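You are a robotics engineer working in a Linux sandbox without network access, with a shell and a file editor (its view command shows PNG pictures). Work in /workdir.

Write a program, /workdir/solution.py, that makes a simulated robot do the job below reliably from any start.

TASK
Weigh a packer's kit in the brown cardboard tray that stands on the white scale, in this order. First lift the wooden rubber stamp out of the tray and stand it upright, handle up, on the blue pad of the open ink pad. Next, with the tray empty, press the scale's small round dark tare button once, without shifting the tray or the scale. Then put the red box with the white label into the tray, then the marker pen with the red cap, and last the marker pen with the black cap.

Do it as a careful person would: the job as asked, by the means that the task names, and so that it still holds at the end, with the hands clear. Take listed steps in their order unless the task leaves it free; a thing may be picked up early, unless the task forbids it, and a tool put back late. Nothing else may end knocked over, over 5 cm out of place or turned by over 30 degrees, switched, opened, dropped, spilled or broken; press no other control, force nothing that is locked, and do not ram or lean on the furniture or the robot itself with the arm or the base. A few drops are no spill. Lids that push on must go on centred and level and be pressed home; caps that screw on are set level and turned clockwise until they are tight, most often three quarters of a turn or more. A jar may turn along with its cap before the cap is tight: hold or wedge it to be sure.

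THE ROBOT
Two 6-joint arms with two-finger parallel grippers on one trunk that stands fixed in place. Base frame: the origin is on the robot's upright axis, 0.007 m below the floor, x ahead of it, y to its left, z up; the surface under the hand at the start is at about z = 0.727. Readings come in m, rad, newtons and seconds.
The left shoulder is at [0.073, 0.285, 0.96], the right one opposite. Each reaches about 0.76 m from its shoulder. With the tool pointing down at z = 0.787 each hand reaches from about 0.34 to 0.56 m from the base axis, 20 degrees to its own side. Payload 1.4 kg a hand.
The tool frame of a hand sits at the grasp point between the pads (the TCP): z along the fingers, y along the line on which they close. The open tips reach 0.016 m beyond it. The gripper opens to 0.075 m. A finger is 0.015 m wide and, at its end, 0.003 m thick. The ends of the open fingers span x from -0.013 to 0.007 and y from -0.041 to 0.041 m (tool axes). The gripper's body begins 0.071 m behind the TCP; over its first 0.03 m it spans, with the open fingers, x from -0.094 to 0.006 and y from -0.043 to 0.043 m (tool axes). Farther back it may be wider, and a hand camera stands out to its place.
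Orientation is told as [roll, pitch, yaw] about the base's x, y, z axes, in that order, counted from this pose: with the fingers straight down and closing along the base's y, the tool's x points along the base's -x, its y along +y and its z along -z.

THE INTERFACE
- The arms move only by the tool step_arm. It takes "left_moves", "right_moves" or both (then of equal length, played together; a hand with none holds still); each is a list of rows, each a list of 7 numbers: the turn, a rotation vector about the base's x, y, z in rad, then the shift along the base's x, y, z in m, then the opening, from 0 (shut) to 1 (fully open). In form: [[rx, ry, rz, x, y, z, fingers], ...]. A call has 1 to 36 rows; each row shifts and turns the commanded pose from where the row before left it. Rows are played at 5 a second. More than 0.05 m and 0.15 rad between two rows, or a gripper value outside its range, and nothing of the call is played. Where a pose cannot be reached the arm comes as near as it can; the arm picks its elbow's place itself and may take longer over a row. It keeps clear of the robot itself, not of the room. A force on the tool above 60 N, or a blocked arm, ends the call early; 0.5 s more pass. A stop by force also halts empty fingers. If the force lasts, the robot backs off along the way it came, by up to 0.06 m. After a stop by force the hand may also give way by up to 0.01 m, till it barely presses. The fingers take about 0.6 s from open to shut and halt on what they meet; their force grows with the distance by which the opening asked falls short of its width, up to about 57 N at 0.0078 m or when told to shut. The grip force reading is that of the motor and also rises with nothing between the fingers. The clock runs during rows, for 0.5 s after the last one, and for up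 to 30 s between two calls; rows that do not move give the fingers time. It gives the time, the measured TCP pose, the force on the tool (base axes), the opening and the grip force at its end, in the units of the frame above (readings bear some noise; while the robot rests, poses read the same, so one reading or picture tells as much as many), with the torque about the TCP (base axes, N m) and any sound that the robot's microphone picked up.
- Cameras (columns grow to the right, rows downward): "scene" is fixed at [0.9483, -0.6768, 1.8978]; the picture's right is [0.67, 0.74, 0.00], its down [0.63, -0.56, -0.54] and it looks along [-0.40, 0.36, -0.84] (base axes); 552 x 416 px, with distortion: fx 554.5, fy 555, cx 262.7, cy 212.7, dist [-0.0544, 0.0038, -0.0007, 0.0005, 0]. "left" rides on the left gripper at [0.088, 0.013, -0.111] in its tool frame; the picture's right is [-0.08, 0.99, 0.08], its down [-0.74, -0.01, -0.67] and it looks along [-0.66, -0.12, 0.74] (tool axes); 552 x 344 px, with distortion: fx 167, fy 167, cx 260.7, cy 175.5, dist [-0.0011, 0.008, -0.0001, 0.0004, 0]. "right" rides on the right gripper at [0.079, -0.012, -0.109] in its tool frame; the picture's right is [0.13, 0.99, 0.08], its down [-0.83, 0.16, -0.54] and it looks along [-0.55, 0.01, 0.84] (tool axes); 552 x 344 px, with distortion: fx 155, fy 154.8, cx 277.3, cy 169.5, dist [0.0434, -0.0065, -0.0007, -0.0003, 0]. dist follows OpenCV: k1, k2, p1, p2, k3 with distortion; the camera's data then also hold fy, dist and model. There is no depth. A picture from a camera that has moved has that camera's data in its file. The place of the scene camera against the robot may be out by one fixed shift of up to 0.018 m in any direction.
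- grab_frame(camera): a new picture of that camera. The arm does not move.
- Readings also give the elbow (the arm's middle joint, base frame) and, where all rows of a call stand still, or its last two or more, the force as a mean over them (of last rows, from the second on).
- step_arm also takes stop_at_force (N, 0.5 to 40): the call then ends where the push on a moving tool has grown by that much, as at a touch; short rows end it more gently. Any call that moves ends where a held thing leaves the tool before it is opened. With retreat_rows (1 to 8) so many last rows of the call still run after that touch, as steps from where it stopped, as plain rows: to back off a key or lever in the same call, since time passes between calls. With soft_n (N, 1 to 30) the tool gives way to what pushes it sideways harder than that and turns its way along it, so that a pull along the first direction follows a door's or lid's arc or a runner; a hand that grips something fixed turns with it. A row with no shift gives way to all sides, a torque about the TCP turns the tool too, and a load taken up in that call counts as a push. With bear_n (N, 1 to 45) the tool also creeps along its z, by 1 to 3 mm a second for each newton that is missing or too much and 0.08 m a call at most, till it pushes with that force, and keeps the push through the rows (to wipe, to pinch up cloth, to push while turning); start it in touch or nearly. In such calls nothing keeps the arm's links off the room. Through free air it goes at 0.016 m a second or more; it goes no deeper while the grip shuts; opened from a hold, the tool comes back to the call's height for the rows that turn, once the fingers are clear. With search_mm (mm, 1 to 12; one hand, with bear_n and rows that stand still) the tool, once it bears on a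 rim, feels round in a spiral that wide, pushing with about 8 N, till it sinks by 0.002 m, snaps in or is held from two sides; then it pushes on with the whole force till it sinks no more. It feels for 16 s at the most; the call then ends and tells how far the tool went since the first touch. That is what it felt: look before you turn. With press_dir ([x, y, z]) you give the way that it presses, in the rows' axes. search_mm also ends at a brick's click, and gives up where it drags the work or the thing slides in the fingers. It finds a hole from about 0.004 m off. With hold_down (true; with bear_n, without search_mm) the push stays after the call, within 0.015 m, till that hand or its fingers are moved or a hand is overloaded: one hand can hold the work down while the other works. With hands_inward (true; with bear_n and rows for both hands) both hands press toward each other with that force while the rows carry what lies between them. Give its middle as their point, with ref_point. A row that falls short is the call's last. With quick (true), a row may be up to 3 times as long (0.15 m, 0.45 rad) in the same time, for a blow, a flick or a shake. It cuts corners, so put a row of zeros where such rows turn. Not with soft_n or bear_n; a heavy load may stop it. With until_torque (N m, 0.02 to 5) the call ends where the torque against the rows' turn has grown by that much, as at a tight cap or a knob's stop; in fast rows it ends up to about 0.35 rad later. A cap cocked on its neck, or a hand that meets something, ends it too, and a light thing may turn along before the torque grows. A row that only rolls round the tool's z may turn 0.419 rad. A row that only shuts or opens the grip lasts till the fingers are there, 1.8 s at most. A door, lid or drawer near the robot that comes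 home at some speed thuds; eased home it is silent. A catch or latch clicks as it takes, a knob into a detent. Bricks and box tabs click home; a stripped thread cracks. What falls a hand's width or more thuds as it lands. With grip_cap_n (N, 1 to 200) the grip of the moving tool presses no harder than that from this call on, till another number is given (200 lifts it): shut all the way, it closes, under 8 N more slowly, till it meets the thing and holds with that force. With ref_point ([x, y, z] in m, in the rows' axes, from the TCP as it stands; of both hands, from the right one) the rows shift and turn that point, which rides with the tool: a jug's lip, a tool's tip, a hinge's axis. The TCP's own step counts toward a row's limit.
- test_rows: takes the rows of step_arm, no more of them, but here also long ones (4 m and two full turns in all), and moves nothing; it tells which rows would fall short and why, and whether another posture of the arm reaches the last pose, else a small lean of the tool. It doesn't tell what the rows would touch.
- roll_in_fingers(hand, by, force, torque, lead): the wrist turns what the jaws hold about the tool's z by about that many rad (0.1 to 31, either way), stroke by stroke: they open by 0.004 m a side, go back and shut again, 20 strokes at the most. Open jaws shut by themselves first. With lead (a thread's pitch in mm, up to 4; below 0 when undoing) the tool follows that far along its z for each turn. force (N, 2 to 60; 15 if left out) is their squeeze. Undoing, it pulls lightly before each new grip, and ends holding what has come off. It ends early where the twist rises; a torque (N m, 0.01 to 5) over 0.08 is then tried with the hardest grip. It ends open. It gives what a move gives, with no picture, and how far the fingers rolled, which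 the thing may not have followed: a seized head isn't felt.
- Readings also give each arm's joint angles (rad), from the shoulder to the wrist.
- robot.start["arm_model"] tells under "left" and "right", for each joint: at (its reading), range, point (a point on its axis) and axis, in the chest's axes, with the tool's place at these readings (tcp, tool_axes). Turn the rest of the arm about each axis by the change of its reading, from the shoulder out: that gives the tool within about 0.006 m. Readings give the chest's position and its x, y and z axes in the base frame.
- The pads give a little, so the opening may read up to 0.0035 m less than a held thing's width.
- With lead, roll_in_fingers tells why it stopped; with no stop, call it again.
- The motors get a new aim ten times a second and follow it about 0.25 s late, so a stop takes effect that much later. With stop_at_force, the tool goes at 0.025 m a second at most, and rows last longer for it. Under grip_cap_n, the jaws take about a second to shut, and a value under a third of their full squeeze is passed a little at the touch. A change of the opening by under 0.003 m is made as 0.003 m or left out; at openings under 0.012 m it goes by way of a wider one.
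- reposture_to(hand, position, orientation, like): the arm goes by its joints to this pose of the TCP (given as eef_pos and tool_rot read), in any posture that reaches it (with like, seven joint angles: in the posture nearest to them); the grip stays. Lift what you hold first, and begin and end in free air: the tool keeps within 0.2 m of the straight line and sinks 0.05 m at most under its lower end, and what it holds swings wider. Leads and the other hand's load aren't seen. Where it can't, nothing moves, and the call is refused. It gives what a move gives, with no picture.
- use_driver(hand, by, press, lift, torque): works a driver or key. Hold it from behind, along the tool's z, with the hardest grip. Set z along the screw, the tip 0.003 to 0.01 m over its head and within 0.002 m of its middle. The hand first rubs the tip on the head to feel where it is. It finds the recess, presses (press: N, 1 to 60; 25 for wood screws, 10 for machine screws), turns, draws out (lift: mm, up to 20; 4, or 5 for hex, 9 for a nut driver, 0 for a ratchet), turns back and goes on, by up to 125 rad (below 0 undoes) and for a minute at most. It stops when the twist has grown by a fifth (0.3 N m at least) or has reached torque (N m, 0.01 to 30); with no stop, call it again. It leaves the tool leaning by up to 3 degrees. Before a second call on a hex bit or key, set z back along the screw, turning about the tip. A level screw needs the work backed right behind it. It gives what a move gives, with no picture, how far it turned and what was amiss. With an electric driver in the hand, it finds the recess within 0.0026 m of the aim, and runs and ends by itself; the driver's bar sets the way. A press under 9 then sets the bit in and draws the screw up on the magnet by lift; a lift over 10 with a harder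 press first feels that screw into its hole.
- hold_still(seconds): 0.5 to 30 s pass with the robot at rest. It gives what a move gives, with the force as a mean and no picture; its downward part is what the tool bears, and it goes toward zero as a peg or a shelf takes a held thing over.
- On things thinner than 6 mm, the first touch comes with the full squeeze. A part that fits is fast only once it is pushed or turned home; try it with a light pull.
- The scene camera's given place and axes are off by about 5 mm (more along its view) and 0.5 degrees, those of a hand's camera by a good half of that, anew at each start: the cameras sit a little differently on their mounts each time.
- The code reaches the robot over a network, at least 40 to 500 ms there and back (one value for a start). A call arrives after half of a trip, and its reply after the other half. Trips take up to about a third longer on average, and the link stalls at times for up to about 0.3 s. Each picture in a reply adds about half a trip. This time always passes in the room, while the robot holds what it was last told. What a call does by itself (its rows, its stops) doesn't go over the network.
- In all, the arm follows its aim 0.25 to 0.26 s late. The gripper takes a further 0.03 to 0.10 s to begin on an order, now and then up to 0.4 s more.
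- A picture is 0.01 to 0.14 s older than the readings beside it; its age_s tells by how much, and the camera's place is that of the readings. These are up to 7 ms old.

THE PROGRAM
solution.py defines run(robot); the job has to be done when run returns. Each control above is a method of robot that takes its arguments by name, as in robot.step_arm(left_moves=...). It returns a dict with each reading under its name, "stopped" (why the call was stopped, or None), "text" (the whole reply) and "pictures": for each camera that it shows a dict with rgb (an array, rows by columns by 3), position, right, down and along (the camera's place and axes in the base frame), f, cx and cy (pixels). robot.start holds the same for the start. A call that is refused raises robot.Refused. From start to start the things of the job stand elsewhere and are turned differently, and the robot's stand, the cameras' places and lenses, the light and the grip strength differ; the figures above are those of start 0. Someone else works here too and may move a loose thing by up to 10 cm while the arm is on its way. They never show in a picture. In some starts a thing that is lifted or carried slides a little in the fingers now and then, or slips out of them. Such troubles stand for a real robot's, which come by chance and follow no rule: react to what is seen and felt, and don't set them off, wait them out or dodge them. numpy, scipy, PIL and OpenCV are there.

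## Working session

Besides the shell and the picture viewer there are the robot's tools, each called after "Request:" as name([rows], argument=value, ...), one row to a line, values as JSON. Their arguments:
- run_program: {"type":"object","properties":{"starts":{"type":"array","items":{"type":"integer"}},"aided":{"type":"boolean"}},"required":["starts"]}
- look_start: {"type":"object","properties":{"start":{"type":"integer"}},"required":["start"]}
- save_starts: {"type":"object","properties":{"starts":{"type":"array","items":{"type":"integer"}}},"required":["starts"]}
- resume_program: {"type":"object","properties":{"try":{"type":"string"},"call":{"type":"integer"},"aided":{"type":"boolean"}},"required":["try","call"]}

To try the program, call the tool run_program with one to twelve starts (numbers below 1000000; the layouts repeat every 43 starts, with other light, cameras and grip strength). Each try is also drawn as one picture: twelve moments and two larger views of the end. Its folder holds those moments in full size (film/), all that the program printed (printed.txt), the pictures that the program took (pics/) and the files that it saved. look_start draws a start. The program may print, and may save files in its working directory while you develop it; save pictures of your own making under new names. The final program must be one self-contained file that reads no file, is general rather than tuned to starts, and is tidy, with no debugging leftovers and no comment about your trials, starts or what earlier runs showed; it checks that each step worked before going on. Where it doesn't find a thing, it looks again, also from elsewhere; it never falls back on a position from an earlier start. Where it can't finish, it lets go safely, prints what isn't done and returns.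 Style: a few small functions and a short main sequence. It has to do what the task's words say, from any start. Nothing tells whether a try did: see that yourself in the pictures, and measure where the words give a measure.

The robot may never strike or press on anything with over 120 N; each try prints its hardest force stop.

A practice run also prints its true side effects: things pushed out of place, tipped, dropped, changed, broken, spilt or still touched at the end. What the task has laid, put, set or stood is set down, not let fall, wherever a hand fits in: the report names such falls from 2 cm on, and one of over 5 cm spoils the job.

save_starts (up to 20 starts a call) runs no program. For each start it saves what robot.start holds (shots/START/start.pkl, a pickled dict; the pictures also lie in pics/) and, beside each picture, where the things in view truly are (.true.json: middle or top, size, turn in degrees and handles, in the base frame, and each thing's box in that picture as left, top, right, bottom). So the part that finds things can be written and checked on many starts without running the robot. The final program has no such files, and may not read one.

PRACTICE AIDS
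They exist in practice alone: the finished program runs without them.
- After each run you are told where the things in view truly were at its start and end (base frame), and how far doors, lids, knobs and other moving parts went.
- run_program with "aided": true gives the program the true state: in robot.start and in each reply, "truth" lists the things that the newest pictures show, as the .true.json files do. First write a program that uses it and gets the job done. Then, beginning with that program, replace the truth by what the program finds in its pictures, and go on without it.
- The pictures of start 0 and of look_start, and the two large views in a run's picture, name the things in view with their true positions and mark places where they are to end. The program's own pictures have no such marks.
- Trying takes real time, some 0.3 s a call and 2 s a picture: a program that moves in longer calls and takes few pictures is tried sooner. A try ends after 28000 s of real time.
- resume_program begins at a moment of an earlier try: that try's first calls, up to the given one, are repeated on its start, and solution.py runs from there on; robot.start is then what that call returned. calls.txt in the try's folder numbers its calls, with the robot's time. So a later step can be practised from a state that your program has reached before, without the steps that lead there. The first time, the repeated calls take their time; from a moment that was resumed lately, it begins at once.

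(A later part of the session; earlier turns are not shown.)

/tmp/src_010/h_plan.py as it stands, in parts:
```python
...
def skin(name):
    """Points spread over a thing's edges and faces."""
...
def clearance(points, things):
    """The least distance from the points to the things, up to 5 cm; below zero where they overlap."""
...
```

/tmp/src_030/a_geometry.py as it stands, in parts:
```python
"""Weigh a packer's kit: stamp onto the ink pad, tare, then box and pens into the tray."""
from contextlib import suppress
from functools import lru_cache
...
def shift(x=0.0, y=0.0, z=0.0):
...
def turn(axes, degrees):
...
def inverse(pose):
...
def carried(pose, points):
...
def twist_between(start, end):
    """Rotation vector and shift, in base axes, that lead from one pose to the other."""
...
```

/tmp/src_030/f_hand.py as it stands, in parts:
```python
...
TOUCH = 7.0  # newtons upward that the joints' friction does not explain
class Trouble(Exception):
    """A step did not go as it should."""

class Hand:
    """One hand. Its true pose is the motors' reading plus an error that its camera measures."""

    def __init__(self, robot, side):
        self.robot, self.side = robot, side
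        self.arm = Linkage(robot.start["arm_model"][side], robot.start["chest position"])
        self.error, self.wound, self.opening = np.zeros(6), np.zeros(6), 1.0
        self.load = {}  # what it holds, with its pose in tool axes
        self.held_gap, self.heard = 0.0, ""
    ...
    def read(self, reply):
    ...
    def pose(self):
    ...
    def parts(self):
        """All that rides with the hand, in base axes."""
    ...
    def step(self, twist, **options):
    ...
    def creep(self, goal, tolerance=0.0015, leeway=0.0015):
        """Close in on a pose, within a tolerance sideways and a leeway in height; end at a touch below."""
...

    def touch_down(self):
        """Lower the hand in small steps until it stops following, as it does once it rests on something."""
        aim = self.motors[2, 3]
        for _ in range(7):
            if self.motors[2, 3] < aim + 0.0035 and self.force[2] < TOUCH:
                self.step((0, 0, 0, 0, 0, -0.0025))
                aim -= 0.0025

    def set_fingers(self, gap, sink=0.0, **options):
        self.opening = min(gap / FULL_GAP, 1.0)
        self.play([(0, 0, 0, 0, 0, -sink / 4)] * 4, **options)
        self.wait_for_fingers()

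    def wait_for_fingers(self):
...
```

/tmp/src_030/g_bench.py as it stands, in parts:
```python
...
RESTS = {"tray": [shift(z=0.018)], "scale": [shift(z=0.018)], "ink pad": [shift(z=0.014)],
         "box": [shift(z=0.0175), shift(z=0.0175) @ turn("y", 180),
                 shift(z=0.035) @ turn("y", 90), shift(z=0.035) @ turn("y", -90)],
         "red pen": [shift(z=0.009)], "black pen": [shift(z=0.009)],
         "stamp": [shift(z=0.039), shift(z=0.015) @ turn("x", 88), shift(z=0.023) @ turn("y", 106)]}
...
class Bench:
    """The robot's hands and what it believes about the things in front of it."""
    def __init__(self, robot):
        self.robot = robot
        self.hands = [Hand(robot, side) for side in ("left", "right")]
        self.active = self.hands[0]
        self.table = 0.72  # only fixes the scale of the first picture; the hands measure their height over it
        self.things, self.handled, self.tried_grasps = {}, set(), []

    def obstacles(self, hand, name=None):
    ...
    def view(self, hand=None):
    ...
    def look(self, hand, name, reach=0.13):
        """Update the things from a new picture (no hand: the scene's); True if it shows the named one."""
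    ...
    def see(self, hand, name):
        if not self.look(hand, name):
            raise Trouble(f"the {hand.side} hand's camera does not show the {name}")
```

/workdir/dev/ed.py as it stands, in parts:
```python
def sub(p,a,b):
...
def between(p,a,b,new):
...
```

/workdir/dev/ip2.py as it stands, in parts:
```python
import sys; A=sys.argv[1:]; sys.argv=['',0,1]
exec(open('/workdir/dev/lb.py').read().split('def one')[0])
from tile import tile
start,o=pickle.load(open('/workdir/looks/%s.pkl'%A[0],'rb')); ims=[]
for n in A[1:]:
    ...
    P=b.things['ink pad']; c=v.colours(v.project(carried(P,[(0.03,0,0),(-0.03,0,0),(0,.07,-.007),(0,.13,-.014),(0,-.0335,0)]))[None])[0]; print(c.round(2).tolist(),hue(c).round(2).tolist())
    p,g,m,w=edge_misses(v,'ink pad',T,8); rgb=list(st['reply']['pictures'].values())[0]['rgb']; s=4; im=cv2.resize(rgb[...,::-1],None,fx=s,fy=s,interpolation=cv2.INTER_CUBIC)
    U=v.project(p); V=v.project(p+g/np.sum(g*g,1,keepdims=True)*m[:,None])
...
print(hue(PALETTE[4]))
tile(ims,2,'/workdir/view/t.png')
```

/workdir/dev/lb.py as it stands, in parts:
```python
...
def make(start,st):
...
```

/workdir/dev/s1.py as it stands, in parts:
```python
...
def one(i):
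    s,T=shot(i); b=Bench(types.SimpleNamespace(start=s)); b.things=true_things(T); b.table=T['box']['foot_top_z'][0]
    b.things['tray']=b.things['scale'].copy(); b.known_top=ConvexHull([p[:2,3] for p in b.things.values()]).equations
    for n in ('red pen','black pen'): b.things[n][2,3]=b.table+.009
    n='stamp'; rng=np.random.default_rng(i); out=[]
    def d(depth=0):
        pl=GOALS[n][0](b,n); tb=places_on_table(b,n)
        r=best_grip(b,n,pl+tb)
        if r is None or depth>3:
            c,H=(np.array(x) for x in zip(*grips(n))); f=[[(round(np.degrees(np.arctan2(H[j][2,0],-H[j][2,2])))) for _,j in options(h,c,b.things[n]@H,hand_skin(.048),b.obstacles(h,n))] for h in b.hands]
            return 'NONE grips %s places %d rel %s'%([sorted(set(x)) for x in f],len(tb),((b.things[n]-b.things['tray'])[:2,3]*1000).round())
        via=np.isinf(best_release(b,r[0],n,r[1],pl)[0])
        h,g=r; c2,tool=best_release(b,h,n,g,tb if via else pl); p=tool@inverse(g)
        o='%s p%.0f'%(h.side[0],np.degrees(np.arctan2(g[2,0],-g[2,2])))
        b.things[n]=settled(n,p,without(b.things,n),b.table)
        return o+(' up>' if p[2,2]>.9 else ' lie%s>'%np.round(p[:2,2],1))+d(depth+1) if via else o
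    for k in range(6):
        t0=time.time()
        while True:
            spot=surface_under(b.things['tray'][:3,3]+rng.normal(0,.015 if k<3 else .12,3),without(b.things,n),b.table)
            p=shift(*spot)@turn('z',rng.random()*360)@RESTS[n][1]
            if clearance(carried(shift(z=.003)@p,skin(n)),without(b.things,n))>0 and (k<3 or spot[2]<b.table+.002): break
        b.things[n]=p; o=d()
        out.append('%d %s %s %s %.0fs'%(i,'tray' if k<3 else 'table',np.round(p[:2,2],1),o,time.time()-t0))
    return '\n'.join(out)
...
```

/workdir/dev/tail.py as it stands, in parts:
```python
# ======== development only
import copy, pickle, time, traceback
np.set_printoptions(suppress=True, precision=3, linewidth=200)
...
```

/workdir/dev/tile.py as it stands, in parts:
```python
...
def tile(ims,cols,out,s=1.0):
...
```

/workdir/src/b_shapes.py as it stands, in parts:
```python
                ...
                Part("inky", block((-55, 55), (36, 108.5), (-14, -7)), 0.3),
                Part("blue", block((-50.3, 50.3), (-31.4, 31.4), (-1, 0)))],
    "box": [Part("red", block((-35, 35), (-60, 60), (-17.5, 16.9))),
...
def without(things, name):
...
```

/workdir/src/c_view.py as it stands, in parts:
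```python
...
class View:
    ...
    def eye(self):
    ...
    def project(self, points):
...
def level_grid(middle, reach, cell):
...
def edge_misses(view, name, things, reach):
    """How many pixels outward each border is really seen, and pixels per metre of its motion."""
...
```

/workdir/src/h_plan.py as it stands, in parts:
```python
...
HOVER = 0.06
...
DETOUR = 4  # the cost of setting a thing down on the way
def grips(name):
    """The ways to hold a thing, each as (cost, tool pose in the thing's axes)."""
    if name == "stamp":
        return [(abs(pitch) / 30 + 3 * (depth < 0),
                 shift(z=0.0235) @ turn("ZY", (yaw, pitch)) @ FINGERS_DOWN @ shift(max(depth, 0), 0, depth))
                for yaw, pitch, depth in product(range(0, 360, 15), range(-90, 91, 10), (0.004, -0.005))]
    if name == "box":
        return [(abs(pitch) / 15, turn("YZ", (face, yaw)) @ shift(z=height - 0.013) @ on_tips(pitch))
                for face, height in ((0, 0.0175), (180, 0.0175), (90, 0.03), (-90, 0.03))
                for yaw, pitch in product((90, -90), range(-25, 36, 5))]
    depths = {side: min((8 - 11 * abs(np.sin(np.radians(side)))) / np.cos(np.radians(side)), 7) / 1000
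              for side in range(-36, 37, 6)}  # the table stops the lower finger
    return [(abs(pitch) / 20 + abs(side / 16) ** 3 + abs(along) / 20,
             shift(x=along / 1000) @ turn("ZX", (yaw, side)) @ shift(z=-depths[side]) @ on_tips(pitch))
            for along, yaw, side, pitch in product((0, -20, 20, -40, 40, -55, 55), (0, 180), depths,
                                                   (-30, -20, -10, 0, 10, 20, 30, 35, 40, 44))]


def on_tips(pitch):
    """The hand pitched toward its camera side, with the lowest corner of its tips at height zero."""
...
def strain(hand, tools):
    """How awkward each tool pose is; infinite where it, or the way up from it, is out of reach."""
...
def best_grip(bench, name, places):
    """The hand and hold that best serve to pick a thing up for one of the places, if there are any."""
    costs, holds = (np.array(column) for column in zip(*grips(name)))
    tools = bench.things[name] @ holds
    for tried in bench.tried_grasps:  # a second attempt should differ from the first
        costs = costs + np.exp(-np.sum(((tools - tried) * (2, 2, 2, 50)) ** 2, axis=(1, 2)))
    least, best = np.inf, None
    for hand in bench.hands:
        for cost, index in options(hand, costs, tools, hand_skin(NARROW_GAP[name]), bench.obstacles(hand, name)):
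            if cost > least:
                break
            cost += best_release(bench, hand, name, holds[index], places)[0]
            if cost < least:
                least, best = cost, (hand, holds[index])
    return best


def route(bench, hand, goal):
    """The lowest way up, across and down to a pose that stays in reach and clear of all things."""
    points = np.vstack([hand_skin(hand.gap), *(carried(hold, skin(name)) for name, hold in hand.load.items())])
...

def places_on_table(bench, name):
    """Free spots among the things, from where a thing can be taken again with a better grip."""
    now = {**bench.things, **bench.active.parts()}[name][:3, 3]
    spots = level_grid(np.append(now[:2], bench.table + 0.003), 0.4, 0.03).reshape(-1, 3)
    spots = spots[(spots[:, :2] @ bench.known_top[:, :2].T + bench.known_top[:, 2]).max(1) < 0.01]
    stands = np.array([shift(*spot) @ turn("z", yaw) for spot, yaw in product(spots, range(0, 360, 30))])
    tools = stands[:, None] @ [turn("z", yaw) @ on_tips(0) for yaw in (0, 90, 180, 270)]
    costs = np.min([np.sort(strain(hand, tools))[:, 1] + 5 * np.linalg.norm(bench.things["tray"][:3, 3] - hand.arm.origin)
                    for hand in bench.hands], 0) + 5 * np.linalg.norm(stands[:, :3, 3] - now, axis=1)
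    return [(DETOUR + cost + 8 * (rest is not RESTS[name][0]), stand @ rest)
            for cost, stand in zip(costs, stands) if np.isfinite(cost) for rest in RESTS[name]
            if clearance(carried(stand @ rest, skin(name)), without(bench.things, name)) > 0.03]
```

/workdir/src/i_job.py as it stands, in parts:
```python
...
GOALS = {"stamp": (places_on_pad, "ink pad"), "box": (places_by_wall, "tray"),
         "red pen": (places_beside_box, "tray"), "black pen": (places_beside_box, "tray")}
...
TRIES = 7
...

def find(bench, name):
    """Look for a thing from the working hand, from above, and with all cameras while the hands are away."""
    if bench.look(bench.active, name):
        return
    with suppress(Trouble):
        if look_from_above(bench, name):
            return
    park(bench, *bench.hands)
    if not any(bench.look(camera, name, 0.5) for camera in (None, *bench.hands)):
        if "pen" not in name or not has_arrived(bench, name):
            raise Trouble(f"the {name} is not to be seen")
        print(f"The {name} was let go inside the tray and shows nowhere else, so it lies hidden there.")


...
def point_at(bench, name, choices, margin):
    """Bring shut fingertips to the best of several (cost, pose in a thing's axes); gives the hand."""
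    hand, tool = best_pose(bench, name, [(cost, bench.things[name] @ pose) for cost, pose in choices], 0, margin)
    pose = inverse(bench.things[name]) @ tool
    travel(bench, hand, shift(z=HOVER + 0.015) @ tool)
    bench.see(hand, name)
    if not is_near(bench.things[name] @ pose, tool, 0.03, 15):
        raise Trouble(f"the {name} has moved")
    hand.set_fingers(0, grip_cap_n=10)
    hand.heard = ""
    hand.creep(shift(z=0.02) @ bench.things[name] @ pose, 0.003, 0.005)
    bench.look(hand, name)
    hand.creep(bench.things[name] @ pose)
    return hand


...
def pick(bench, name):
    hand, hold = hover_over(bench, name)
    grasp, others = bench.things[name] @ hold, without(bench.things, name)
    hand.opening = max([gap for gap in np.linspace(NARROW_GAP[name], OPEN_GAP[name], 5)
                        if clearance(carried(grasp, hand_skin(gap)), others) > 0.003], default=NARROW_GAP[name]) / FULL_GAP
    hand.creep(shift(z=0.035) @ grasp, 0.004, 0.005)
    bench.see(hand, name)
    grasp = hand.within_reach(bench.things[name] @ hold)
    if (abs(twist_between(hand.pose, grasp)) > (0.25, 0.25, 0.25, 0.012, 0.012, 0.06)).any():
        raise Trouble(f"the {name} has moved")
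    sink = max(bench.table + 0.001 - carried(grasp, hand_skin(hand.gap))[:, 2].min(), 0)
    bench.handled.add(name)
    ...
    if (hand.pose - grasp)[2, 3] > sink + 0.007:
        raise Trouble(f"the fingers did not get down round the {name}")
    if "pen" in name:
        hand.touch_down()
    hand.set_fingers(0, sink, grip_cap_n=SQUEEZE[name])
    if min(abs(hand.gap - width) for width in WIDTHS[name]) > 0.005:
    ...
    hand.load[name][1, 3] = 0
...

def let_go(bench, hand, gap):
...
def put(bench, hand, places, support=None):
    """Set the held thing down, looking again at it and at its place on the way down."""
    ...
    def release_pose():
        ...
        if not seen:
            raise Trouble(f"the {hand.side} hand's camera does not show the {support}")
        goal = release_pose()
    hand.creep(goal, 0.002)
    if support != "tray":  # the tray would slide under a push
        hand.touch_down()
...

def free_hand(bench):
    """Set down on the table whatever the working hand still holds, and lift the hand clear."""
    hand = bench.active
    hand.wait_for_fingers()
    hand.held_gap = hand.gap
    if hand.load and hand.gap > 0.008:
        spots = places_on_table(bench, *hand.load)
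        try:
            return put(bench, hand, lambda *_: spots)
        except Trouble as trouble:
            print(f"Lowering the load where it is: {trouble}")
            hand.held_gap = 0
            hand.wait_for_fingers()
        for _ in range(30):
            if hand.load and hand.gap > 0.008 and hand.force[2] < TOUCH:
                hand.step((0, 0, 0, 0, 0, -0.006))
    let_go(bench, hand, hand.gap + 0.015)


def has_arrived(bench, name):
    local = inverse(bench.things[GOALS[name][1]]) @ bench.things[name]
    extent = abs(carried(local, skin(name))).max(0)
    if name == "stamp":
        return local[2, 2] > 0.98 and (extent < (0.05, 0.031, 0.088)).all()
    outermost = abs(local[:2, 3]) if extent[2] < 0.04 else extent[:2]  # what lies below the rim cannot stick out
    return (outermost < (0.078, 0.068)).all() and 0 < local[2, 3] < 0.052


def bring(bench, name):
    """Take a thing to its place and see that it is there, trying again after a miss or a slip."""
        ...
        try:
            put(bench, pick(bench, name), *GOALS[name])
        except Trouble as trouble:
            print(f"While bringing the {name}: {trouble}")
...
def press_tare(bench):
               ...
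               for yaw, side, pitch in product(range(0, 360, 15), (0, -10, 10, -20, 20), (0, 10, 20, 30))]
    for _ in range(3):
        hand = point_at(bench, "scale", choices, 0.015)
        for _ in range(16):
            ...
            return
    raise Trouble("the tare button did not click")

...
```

```bash
cd /workdir/dev; export OMP_NUM_THREADS=1 OPENBLAS_NUM_THREADS=1; cat > ip3.py <<'E'
import sys; A=sys.argv[1:]; sys.argv=['',0,1]
exec(open('/workdir/dev/lb.py').read().split('def one')[0])
from tile import tile
np.set_printoptions(suppress=True,precision=1,linewidth=200); S=np.array([57.3]*3+[1000]*3); ims=[]
M=Bench.match
def mm(b,view,hand,name,guess,offset):
    r=M(b,view,hand,name,guess,offset)
    if V: print('   merit %.2f'%r[0],{k[:3]:round(float(v),2) for k,v in r[1].items() if v>.1},twist_between(hand.pose,inverse(r[3])@hand.pose)*S,(inverse(r[2][name])@hand.pose)[:3,3]*1000)
    return r
Bench.match=mm
for f in A:
    start,o=pickle.load(open('/workdir/looks/%s.pkl'%f,'rb')); prev=None
    for k,st in enumerate([s for s in o if s['name']=='ink pad'][:4]):
        b,h=make(start,st); V=k>=2
        if prev: b.things=prev[0].things; h.error=prev[1].error; h.load=prev[1].load
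        ok=b.look(h,'ink pad'); prev=b,h; print(f,st['n'],ok,h.error*S,h.load['stamp'][:3,3]*1000)
        if k<2: continue
        v=b.view(h)[0]; T={**b.things,**h.parts()}
        p,g,m,w=(np.concatenate(c) for c in zip(*[edge_misses(v,n,T,6) for n in ('ink pad','stamp')])); rgb=list(st['reply']['pictures'].values())[0]['rgb']; s=2.5; im=cv2.resize(rgb[...,::-1],None,fx=s,fy=s,interpolation=cv2.INTER_CUBIC)
        U=v.project(p); W=v.project(p+g/np.sum(g*g,1,keepdims=True)*m[:,None])
        for u,u2,ww in zip(U,W,w): cv2.line(im,tuple(((u+.5)*s).astype(int)),tuple(((u2+.5)*s).astype(int)),(0,int(255*min(ww*2,1)),255-int(255*min(ww*2,1))),1)
        lo=np.maximum((U.min(0)-15)*s,0).astype(int); hi=((U.max(0)+15)*s).astype(int); ims.append(im[lo[1]:hi[1],lo[0]:hi[0]])
tile(ims,2,'/workdir/view/t.png')
E
python ip3.py 029_start17 029_start18
```

```text
029_start17 17 True [  1.   -3.4  -1.3   3.6 -10.6   2.2] [ 7.3 -0.5 17.7]
029_start17 21 True [ 0.7 -3.3 -1.3  6.2 -7.6  2.2] [ 7.3 -0.5 17.7]
   merit 4.89 {'tra': 0.78, 'ink': 0.82, 'bla': 0.72, 'sca': 0.84, 'fin': 0.82, 'sta': 0.43} [-0.1  0.1 -0.7  3.3  1.3 -0. ] [-1.3 -0.7 93.2]
029_start17 24 True [ 0.5 -3.2 -1.9  9.6 -6.3  2.2] [ 7.3 -0.5 17.7]
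   merit 4.07 {'tra': 0.65, 'ink': 0.66, 'bla': 0.75, 'sca': 0.75, 'fin': 0.75, 'sta': 0.43} [-0.1  0.3 -0.8  3.1  2.8  0.2] [-8.1 -0.6 76. ]
   merit 4.14 {'tra': 0.65, 'ink': 0.66, 'bla': 0.75, 'sca': 0.75, 'fin': 0.75, 'sta': 0.42} [-0.1  0.3 -0.8  3.1  2.7  0.1] [-8.1 -0.6 75.9]
   merit 4.09 {'tra': 0.65, 'ink': 0.65, 'bla': 0.75, 'sca': 0.75, 'fin': 0.75, 'sta': 0.43} [-0.1  0.3 -0.8  3.1  2.8  0.2] [-8.1 -0.6 76. ]
   merit 4.14 {'tra': 0.66, 'ink': 0.65, 'bla': 0.75, 'sca': 0.75, 'fin': 0.75, 'sta': 0.43} [-0.1  0.3 -0.8  3.   2.8  0.1] [-8.1 -0.6 76. ]
   merit 4.11 {'tra': 0.65, 'ink': 0.66, 'bla': 0.75, 'sca': 0.75, 'fin': 0.75, 'sta': 0.43} [-0.1  0.3 -0.8  3.1  2.8  0.1] [-8.1 -0.6 76. ]
   merit 4.07 {'tra': 0.65, 'ink': 0.65, 'bla': 0.72, 'sca': 0.75, 'fin': 0.75, 'sta': 0.42} [-0.   0.1 -0.2  1.3  0.9  0.2] [-8.3 -0.5 76.2]
   merit 4.09 {'tra': 0.65, 'ink': 0.65, 'bla': 0.72, 'sca': 0.75, 'fin': 0.74, 'sta': 0.44} [-0.   0.2 -0.3  2.   1.5  0.3] [-8.4 -0.4 76.3]
029_start17 28 True [ 0.3 -2.7 -3.  14.6 -2.1  2.7] [ 7.3 -0.5 17.7]
029_start18 18 True [ -5.4  -0.6  -0.5   1.9 -19.2  -7. ] [ 4.7 -0.2 17.6]
029_start18 21 True [ -6.7   0.5   0.4   3.7 -17.   -8. ] [ 5.3 -0.3 16.6]
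   merit 3.88 {'ink': 0.77, 'bla': 0.77, 'fin': 0.9, 'sta': 0.66} [ 2.3 -1.8 -0.6 -1.  -3.7 -0.6] [ 4.6 -9.7 94.9]
   merit 3.87 {'ink': 0.77, 'bla': 0.77, 'fin': 0.9, 'sta': 0.66} [ 2.2 -1.8 -0.6 -1.1 -3.7 -0.6] [ 4.5 -9.7 94.9]
   merit 3.88 {'ink': 0.77, 'bla': 0.77, 'fin': 0.9, 'sta': 0.66} [ 2.3 -1.8 -0.6 -1.  -3.7 -0.6] [ 4.6 -9.7 94.9]
   merit 3.88 {'ink': 0.77, 'bla': 0.77, 'fin': 0.9, 'sta': 0.66} [ 2.3 -1.8 -0.6 -1.  -3.7 -0.6] [ 4.6 -9.7 94.9]
   merit 3.88 {'ink': 0.77, 'bla': 0.77, 'fin': 0.9, 'sta': 0.66} [ 2.2 -1.8 -0.6 -1.1 -3.6 -0.6] [ 4.5 -9.7 94.9]
   merit 3.91 {'ink': 0.77, 'bla': 0.76, 'fin': 0.9, 'sta': 0.66} [ 0.2 -0.  -0.1  0.5 -0.1 -0.2] [ 4.8 -9.9 94.7]
   merit 3.94 {'ink': 0.78, 'bla': 0.76, 'fin': 0.9, 'sta': 0.66} [ 0.2 -0.   0.3 -0.2 -1.4 -0.1] [ 4.8 -9.9 94.8]
029_start18 23 True [ -4.2  -1.3  -0.    2.4 -22.   -8.8] [ 5.6 -0.2 16.4]
   merit 2.66 {'ink': 0.62, 'fin': 0.76, 'sta': 0.64} [ 0.3  0.1 -0.4  4.  -1.2  0.8] [  2.9 -13.7  74.5]
   merit 2.66 {'ink': 0.62, 'fin': 0.76, 'sta': 0.64} [ 0.2  0.1 -0.4  4.  -1.2  0.9] [  2.9 -13.7  74.5]
   merit 2.66 {'ink': 0.62, 'fin': 0.76, 'sta': 0.64} [ 0.3  0.1 -0.4  4.  -1.3  0.9] [  2.9 -13.7  74.5]
   merit 2.66 {'ink': 0.62, 'fin': 0.76, 'sta': 0.64} [ 0.2  0.1 -0.4  3.9 -1.2  0.8] [  2.9 -13.7  74.5]
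   merit 2.66 {'ink': 0.62, 'fin': 0.76, 'sta': 0.64} [ 0.3  0.1 -0.4  4.1 -1.2  0.8] [  2.9 -13.7  74.5]
   merit 2.65 {'ink': 0.62, 'fin': 0.76, 'sta': 0.64} [ 0.1  0.  -0.3  1.2  0.8 -0.1] [  3.1 -13.7  74.4]
   merit 2.68 {'ink': 0.63, 'fin': 0.76, 'sta': 0.64} [ 0.   0.   0.3 -0.1 -1.3 -0. ] [  3.  -13.7  74.5]
029_start18 26 True [ -3.9  -1.2  -0.1   6.4 -24.5  -8. ] [ 5.5 -0.4 16.5]
```

View /workdir/view/t.png

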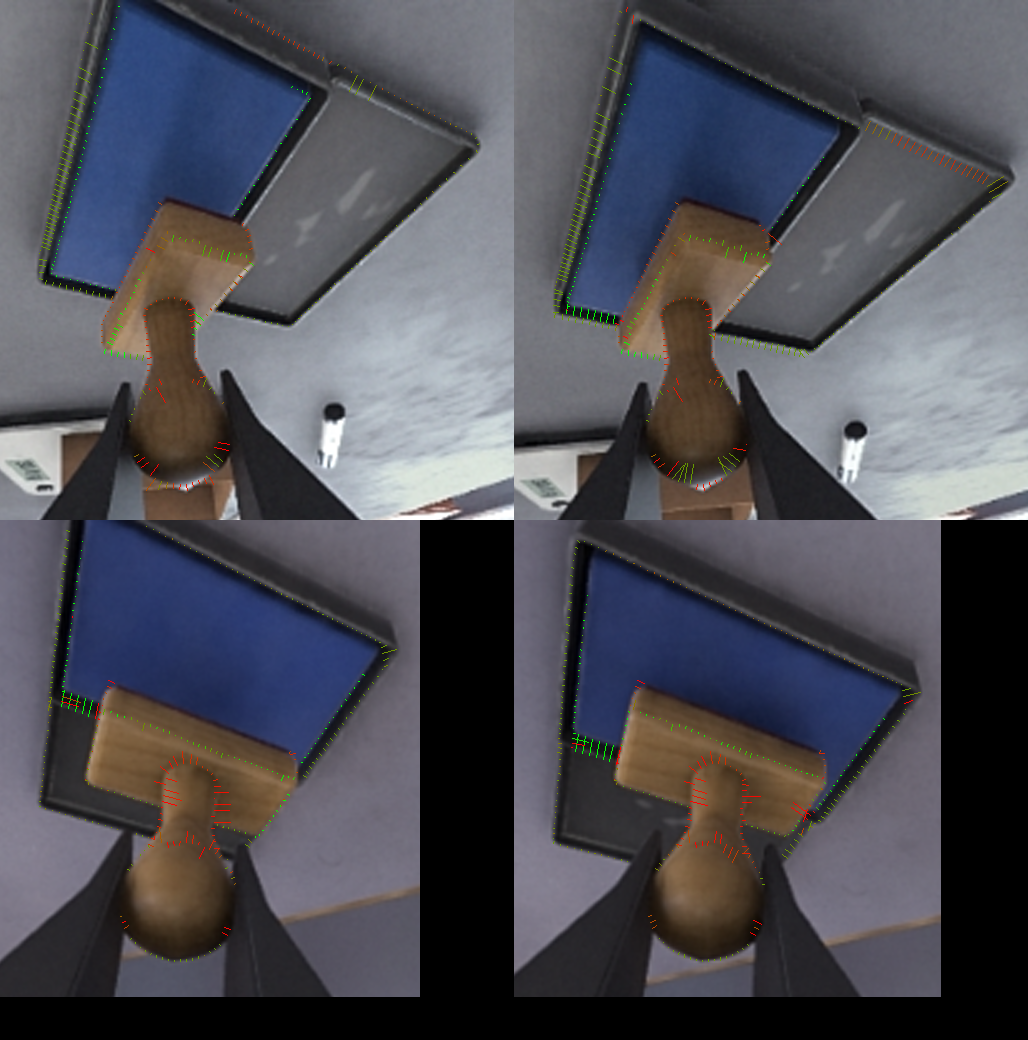

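```bash
cd /workdir/dev; export OMP_NUM_THREADS=1 OPENBLAS_NUM_THREADS=1; python - <<'E'
from ed import *
sub('src/b_shapes.py','(-31.4, 31.4), (-1, 0))','(-31.4, 31.4), (-0.2, 0))')
E
timeout 560 python ip.py 0.3 0.1
```

```text
/029_start1 | 0.94  0.94  0.90  0.94 [-1.  1. 58.] | 0.94  0.94  0.90  0.94 [-1.  1. 58.]
029_start11 | 0.80  0.72  0.65  0.78 [-5. -5. 58.] | 0.80  0.73  0.66  0.77 [-5. -5. 58.]
029_start14 | 0.94  0.93  0.93  0.92 [ 0.  1. 57.] | 0.93  0.93  0.93  0.93 [ 0.  1. 57.]
029_start17 | 0.93  0.94  0.92  0.88 [ 2. -0. 56.] | 0.93  0.94  0.92  0.88 [ 2. -0. 56.]
029_start18 | 0.92  0.94  0.87  0.83 [ 2. -1. 58.] | 0.91  0.94  0.89  0.82 [ 2. -1. 58.]
029_start20 | 0.95  0.93  0.95  0.95 [ 0. -1. 60.] | 0.95  0.94  0.95  0.93 [ 0. -1. 60.]
029_start21 | 0.94  0.95  0.95  0.94 [-1. -2. 59.] | 0.94  0.95  0.95  0.94 [-1. -2. 59.]
029_start22 | 0.96  0.95  0.94  0.93 [ 1. -0. 56.] | 0.96  0.95  0.94  0.93 [ 1. -0. 56.]
029_start23 | 0.96  0.95  0.93  0.93 [ 0. -0. 60.] | 0.96  0.95  0.92  0.93 [ 1. -0. 60.]
/029_start4 | 0.92  0.95  0.96  0.95 [ 2.  1. 58.] | 0.94  0.95  0.95  0.94 [ 2.  1. 59.]
/029_start7 | 0.94  0.94  0.94  0.94 [-1. -1. 56.] | 0.95  0.94  0.94  0.94 [-1. -1. 57.]
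/029_start9 | 0.87  0.84  0.84  0.89 [ 3.  0. 54.] | 0.87  0.84  0.84  0.89 [ 2.  1. 54.]
030_start24 | 0.94  0.94  0.91  0.95 [-1.  0. 60.] | 0.94  0.93  0.91  0.94 [-1. -0. 60.]
030_start25 | 0.89  0.89  0.88  0.88 [ 2.  0. 58.] | 0.90  0.89  0.88  0.88 [ 1.  0. 58.]
030_start26 | 0.97  0.94  0.95  0.92 [-1.  1. 59.] | 0.97  0.93  0.96  0.93 [-1.  1. 59.]
030_start27 | 0.90  0.87  0.78  0.82 [-1. -1. 55.] | 0.91  0.86  0.81  0.82 [-1. -1. 55.]
030_start29 | 0.92  0.91  0.91  0.87 [-1. -0. 56.] | 0.92  0.92  0.92  0.84 [-1. -1. 58.]
030_start31 | 0.92  0.96  0.95  0.95 [-0. -0. 59.] | 0.93  0.96  0.96  0.95 [-0. -1. 59.]
030_start32 | 0.93  0.92  0.92  0.92 [ 1. -0. 56.] | 0.93  0.92  0.92  0.92 [ 1. -0. 56.]
030_start37 | 0.90  0.91  0.91  0.89 [-4.  2. 63.] | 0.91  0.91  0.92  0.89 [-3.  1. 62.]
030_start38 | 0.92  0.94  0.85  0.93 [-0. -1. 61.] | 0.93  0.94  0.86  0.93 [-0. -0. 61.]
030_start39 | 0.93  0.92  0.91  0.94 [ 0.  1. 57.] | 0.93  0.92  0.92  0.93 [ 0.  1. 58.]
030_start40 | 0.91  0.93  0.87  0.84 [ 1. -2. 56.] | 0.91  0.93  0.89  0.84 [ 1. -2. 56.]
030_start41 | 0.94  0.92  0.87  0.94 [ 1. -1. 58.] | 0.94  0.92  0.87  0.94 [ 1. -0. 58.]
```

```bash
cd /workdir/dev; export OMP_NUM_THREADS=1 OPENBLAS_NUM_THREADS=1; python - <<'E'
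from ed import *
sub('src/h_plan.py','range(-90, 91, 10), (0.004, -0.005))','range(-120, 121, 10), (0.004, -0.005))')
sub('src/h_plan.py','''    stands = np.array(''','''    spots = spots[np.linalg.norm(spots[:, :2] - bench.last_release[:2, 3], axis=1) > 0.06]
    stands = np.array(''')
sub('src/g_bench.py','''        self.things, self.handled, self.tried_grasps = {}, set(), []
''','''        self.known_top = None  # the borders of that part of the table which is known to be there
        self.things, self.handled = {}, set()
        self.tried_grasps, self.last_release = [], np.eye(4)
''')
sub('src/g_bench.py','''            raise Trouble(f"the {hand.side} hand's camera does not show the {name}")''','''            raise Unseen(name)''')
sub('src/f_hand.py','''class Hand:''','''class Unseen(Trouble):
    """A thing does not show where it was expected."""

    def __init__(self, name):
        super().__init__(f"the hand's camera does not show the {name}")
        self.name = name


class Hand:''')
between('src/f_hand.py','    def touch_down','    def set_fingers','''    def touch_down(self, steps=7):
        """Lower the hand in small steps until it stops following, as it does once it rests on something."""
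        aim = self.motors[2, 3]
        for _ in range(steps):
            if self.motors[2, 3] > aim + 0.0035 or self.force[2] > TOUCH:
                break
            self.step((0, 0, 0, 0, 0, -0.0025))
            aim -= 0.0025

''')
open('/workdir/src/f_hand.py','a').write('''
    def still_holds(self):
        self.wait_for_fingers()
        self.held_gap = self.gap
        return bool(self.load) and self.gap > 0.008
''')
sub('src/i_job.py','''    hand.heard = ""
''','')
sub('src/i_job.py','''    if "pen" in name:
        hand.touch_down()
''','''    if "pen" in name or name == "stamp" and bench.things[name][2, 2] < 0.6:
        hand.touch_down()  # what is round and lies flat has to be taken below its middle
''')
sub('src/i_job.py','''            raise Trouble(f"the {hand.side} hand's camera does not show the {support}")
        goal = release_pose()
    hand.creep(goal, 0.002)
''','''            raise Unseen(support)
        goal = bench.last_release = release_pose()
    hand.creep(goal, 0.002)
    if (hand.pose - goal)[2, 3] > 0.018:
        raise Trouble(f"something keeps the {name} from coming down")
''')
between('src/i_job.py','def free_hand','def has_arrived','''def free_hand(bench):
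    """Set down on the table whatever the working hand still holds, and lift the hand clear."""
    hand = bench.active
    for _ in range(3):
        if not hand.still_holds():
            break
        spots = places_on_table(bench, *hand.load)
        try:
            return put(bench, hand, lambda *_: spots)
        except Trouble as trouble:
            print(f"Setting down: {trouble}.")
    else:
        hand.touch_down(80)
    let_go(bench, hand, hand.gap + 0.015)


@contextmanager
def attempt(bench):
    """After a miss or a slip, get ready for another go: free the hand and find what has got lost."""
    try:
        yield
    except Trouble as trouble:
        print(f"Another go is needed: {trouble}.")
        free_hand(bench)
        if isinstance(trouble, Unseen):
            find(bench, trouble.name)


''')
sub('src/a_geometry.py','import suppress','import contextmanager, suppress')
between('src/i_job.py','        try:\n            put(bench, pick','        find(bench, name)\n        if has_arrived','''        with attempt(bench):
            put(bench, pick(bench, name), *GOALS[name])
''')
between('src/i_job.py','    for _ in range(3):\n        hand = point_at(bench, "scale"','    raise Trouble("the tare','''    for hand in bench.hands:
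        hand.heard = ""
    for _ in range(TRIES):
        with attempt(bench):
            hand = point_at(bench, "scale", choices, 0.015)
            for _ in range(16):
                if "click" not in hand.heard and hand.force[2] < 2 * TOUCH:
                    hand.step((0, 0, 0, 0, 0, -0.002))
            hand.creep(shift(z=HOVER) @ hand.pose, 0.01, 0.01)
        if any("click" in hand.heard for hand in bench.hands):
            return
''')
E
timeout 550 python s1.py 0 6
```

```text
0 tray [ 0.1 -1. ] r p50 3s
0 tray [-1.   0.1] r p60 3s
0 tray [ 0. -1.] r p70 3s
0 table [ 0.9 -0.5] NONE grips [[], []] places 244 rel [-279.  -26.] 3s
0 table [-0.8  0.6] r p-50 3s
0 table [0.9 0.5] l p-50 2s
1 tray [-0.3 -0.9] r p50 3s
1 tray [0.5 0.8] l p90 lie[0.5 0.9]>l p-60 up>l p0 10s
1 tray [-0.2  1. ] l p70 lie[-0.9  0.5]>l p70 lie[-0.9  0.5]>l p70 lie[-0.9  0.5]>l p70 lie[-0.9  0.5]>NONE grips [[70, 80], [-110, 70, 80, 90]] places 238 rel [155.   4.] 16s
1 table [1.  0.2] NONE grips [[], []] places 0 rel [-325. -227.] 4s
1 table [-0.6 -0.8] NONE grips [[], []] places 220 rel [-198.   31.] 5s
1 table [-0. -1.] r p40 3s
2 tray [ 0.5 -0.8] r p60 4s
2 tray [ 0.3 -0.9] NONE grips [[], []] places 786 rel [27. 17.] 4s
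2 tray [ 0.8 -0.6] r p-70 4s
2 table [-0.7 -0.7] NONE grips [[], []] places 718 rel [-208. -181.] 4s
2 table [0.6 0.8] l p-60 up>l p0 9s
2 table [0. 1.] NONE grips [[], []] places 681 rel [ 29. 216.] 7s
3 tray [ 0.8 -0.5] r p60 up>l p-30 9s
3 tray [-0.3 -1. ] r p70 lie[-0.9  0.5]>l p70 9s
3 tray [1.  0.3] l p-110 lie[ 0.9 -0.5]>l p-90 lie[ 0.9 -0.5]>l p-90 lie[ 0.9 -0.5]>l p-90 lie[ 0.9 -0.5]>NONE grips [[-120, -110, -100, -90, -80], []] places 501 rel [ 67. 146.] 27s
3 table [-0.9 -0.5] NONE grips [[], []] places 109 rel [-339.  123.] 3s
3 table [-0.9  0.3] l p50 4s
3 table [-0.5 -0.9] NONE grips [[], []] places 502 rel [-197.    7.] 5s
4 tray [ 0.5 -0.9] r p60 3s
4 tray [0.7 0.7] r p-120 lie[0. 1.]>l p-50 up>l p0 10s
4 tray [-0.6  0.8] NONE grips [[], []] places 248 rel [-29.  17.] 4s
4 table [-0.3 -1. ] r p70 2s
4 table [-0.8  0.6] r p60 2s
4 table [-0.4 -0.9] r p40 3s
5 tray [1.  0.2] r p-100 lie[0.9 0.5]>r p-90 lie[ 0.9 -0.5]>r p-70 9s
5 tray [ 0.3 -1. ] l p-120 lie[ 0.9 -0.5]>l p-110 lie[ 0.9 -0.5]>l p-110 lie[ 0.9 -0.5]>l p-110 lie[ 0.9 -0.5]>NONE grips [[-120, -110, -100], []] places 467 rel [137. 122.] 16s
5 tray [ 1.  -0.1] r p-110 lie[0.9 0.5]>r p-90 lie[ 1. -0.]>r p-90 lie[ 1. -0.]>r p-90 lie[ 1. -0.]>NONE grips [[-120, -110], [-120, -110, -100, -90, -80]] places 453 rel [  41. -155.] 15s
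5 table [ 0.4 -0.9] r p-70 3s
5 table [-0.9  0.3] r p100 lie[-0. -1.]>r p-70 6s
5 table [0.9 0.4] l p-100 lie[0.5 0.9]>l p-70 7s
```

```bash
cd /workdir/dev; export OMP_NUM_THREADS=1 OPENBLAS_NUM_THREADS=1; python - <<'E'
from ed import *
between('src/h_plan.py','def places_on_table',None,'''def places_on_table(bench, name):
    """Free spots among the things, from where a thing can be taken again with a better grip."""
    now, tray = {**bench.things, **bench.active.parts()}[name][:3, 3], bench.things["tray"][:3, 3]
    spots = level_grid(np.append(now[:2], bench.table + 0.003), 0.4, 0.03).reshape(-1, 3)
    spots = spots[(spots[:, :2] @ bench.known_top[:, :2].T + bench.known_top[:, 2]).max(1) < 0.01]
    spots = spots[np.linalg.norm(spots[:, :2] - bench.last_release[:2, 3], axis=1) > 0.06]
    stands = np.array([shift(*spot) @ turn("z", yaw) for spot, yaw in product(spots, range(0, 360, 30))])
    tools = stands[:, None] @ [turn("z", yaw) @ on_tips(0) for yaw in (0, 90, 180, 270)]
    costs = np.min([np.sort(strain(hand, tools))[:, 1] + 5 * np.linalg.norm(tray - hand.arm.origin)
                    for hand in bench.hands], 0) + 5 * np.linalg.norm(stands[:, :3, 3] - now, axis=1)
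    places = [(DETOUR + cost + 12 * (rest is not RESTS[name][0]), stand @ rest)
              for cost, stand in zip(costs, stands) if np.isfinite(cost) for rest in RESTS[name]]
    # What has to stay on its side is best laid with its top away from the tray, where the hand has room.
    return [(cost - 6 * pose[1, 2] * np.sign(pose[1, 3] - tray[1]), pose) for cost, pose in places
            if clearance(carried(pose, skin(name)), without(bench.things, name)) > 0.03]
''')
s=open('s1.py').read().replace("        b.things[n]=settled","        b.last_release=tool; b.things[n]=settled").replace("b.things[n]=p; o=d()","b.things[n]=p; b.last_release=np.eye(4); o=d()")
open('s1.py','w').write(s)
E
timeout 550 python s1.py 0 6 | grep -E "lie|NONE"
```

```text
0 table [ 0.9 -0.5] NONE grips [[], []] places 244 rel [-279.  -26.] 3s
1 tray [0.5 0.8] l p90 lie[0.5 0.9]>l p-60 up>r p-40 9s
1 tray [-0.2  1. ] l p60 lie[0. 1.]>l p-50 up>r p-40 10s
1 table [1.  0.2] NONE grips [[], []] places 0 rel [-325. -227.] 3s
1 table [-0.6 -0.8] NONE grips [[], []] places 220 rel [-198.   31.] 4s
2 tray [ 0.3 -0.9] NONE grips [[], []] places 786 rel [27. 17.] 4s
2 table [-0.7 -0.7] NONE grips [[], []] places 718 rel [-208. -181.] 4s
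2 table [0. 1.] NONE grips [[], []] places 681 rel [ 29. 216.] 4s
3 tray [-0.3 -1. ] r p70 lie[ 0. -1.]>r p-70 9s
3 tray [1.  0.3] l p-110 lie[0. 1.]>l p-60 7s
3 table [-0.9 -0.5] NONE grips [[], []] places 109 rel [-339.  123.] 3s
3 table [-0.5 -0.9] NONE grips [[], []] places 502 rel [-197.    7.] 5s
4 tray [0.7 0.7] r p-120 lie[0. 1.]>l p-60 6s
4 tray [-0.6  0.8] NONE grips [[], []] places 248 rel [-29.  17.] 3s
5 tray [1.  0.2] r p-100 lie[ 0. -1.]>r p-70 6s
5 tray [ 0.3 -1. ] r p100 lie[ 0. -1.]>r p-70 6s
5 tray [ 1.  -0.1] l p-110 lie[0. 1.]>l p-60 5s
5 table [-0.9  0.3] r p100 lie[-0. -1.]>r p-70 6s
5 table [0.9 0.4] l p-100 lie[0.5 0.9]>l p-70 6s
```

```bash
cd /workdir; sed -i 's/^import copy, pickle, time, traceback/import copy, pickle, time, traceback, warnings; warnings.simplefilter("ignore", UserWarning)/' dev/tail.py; cat src/*.py dev/tail.py dev/stage.py > solution.py; python -c "import solution"; python -m pyflakes solution.py
```

```text
python3.13: No module named pyflakes
```

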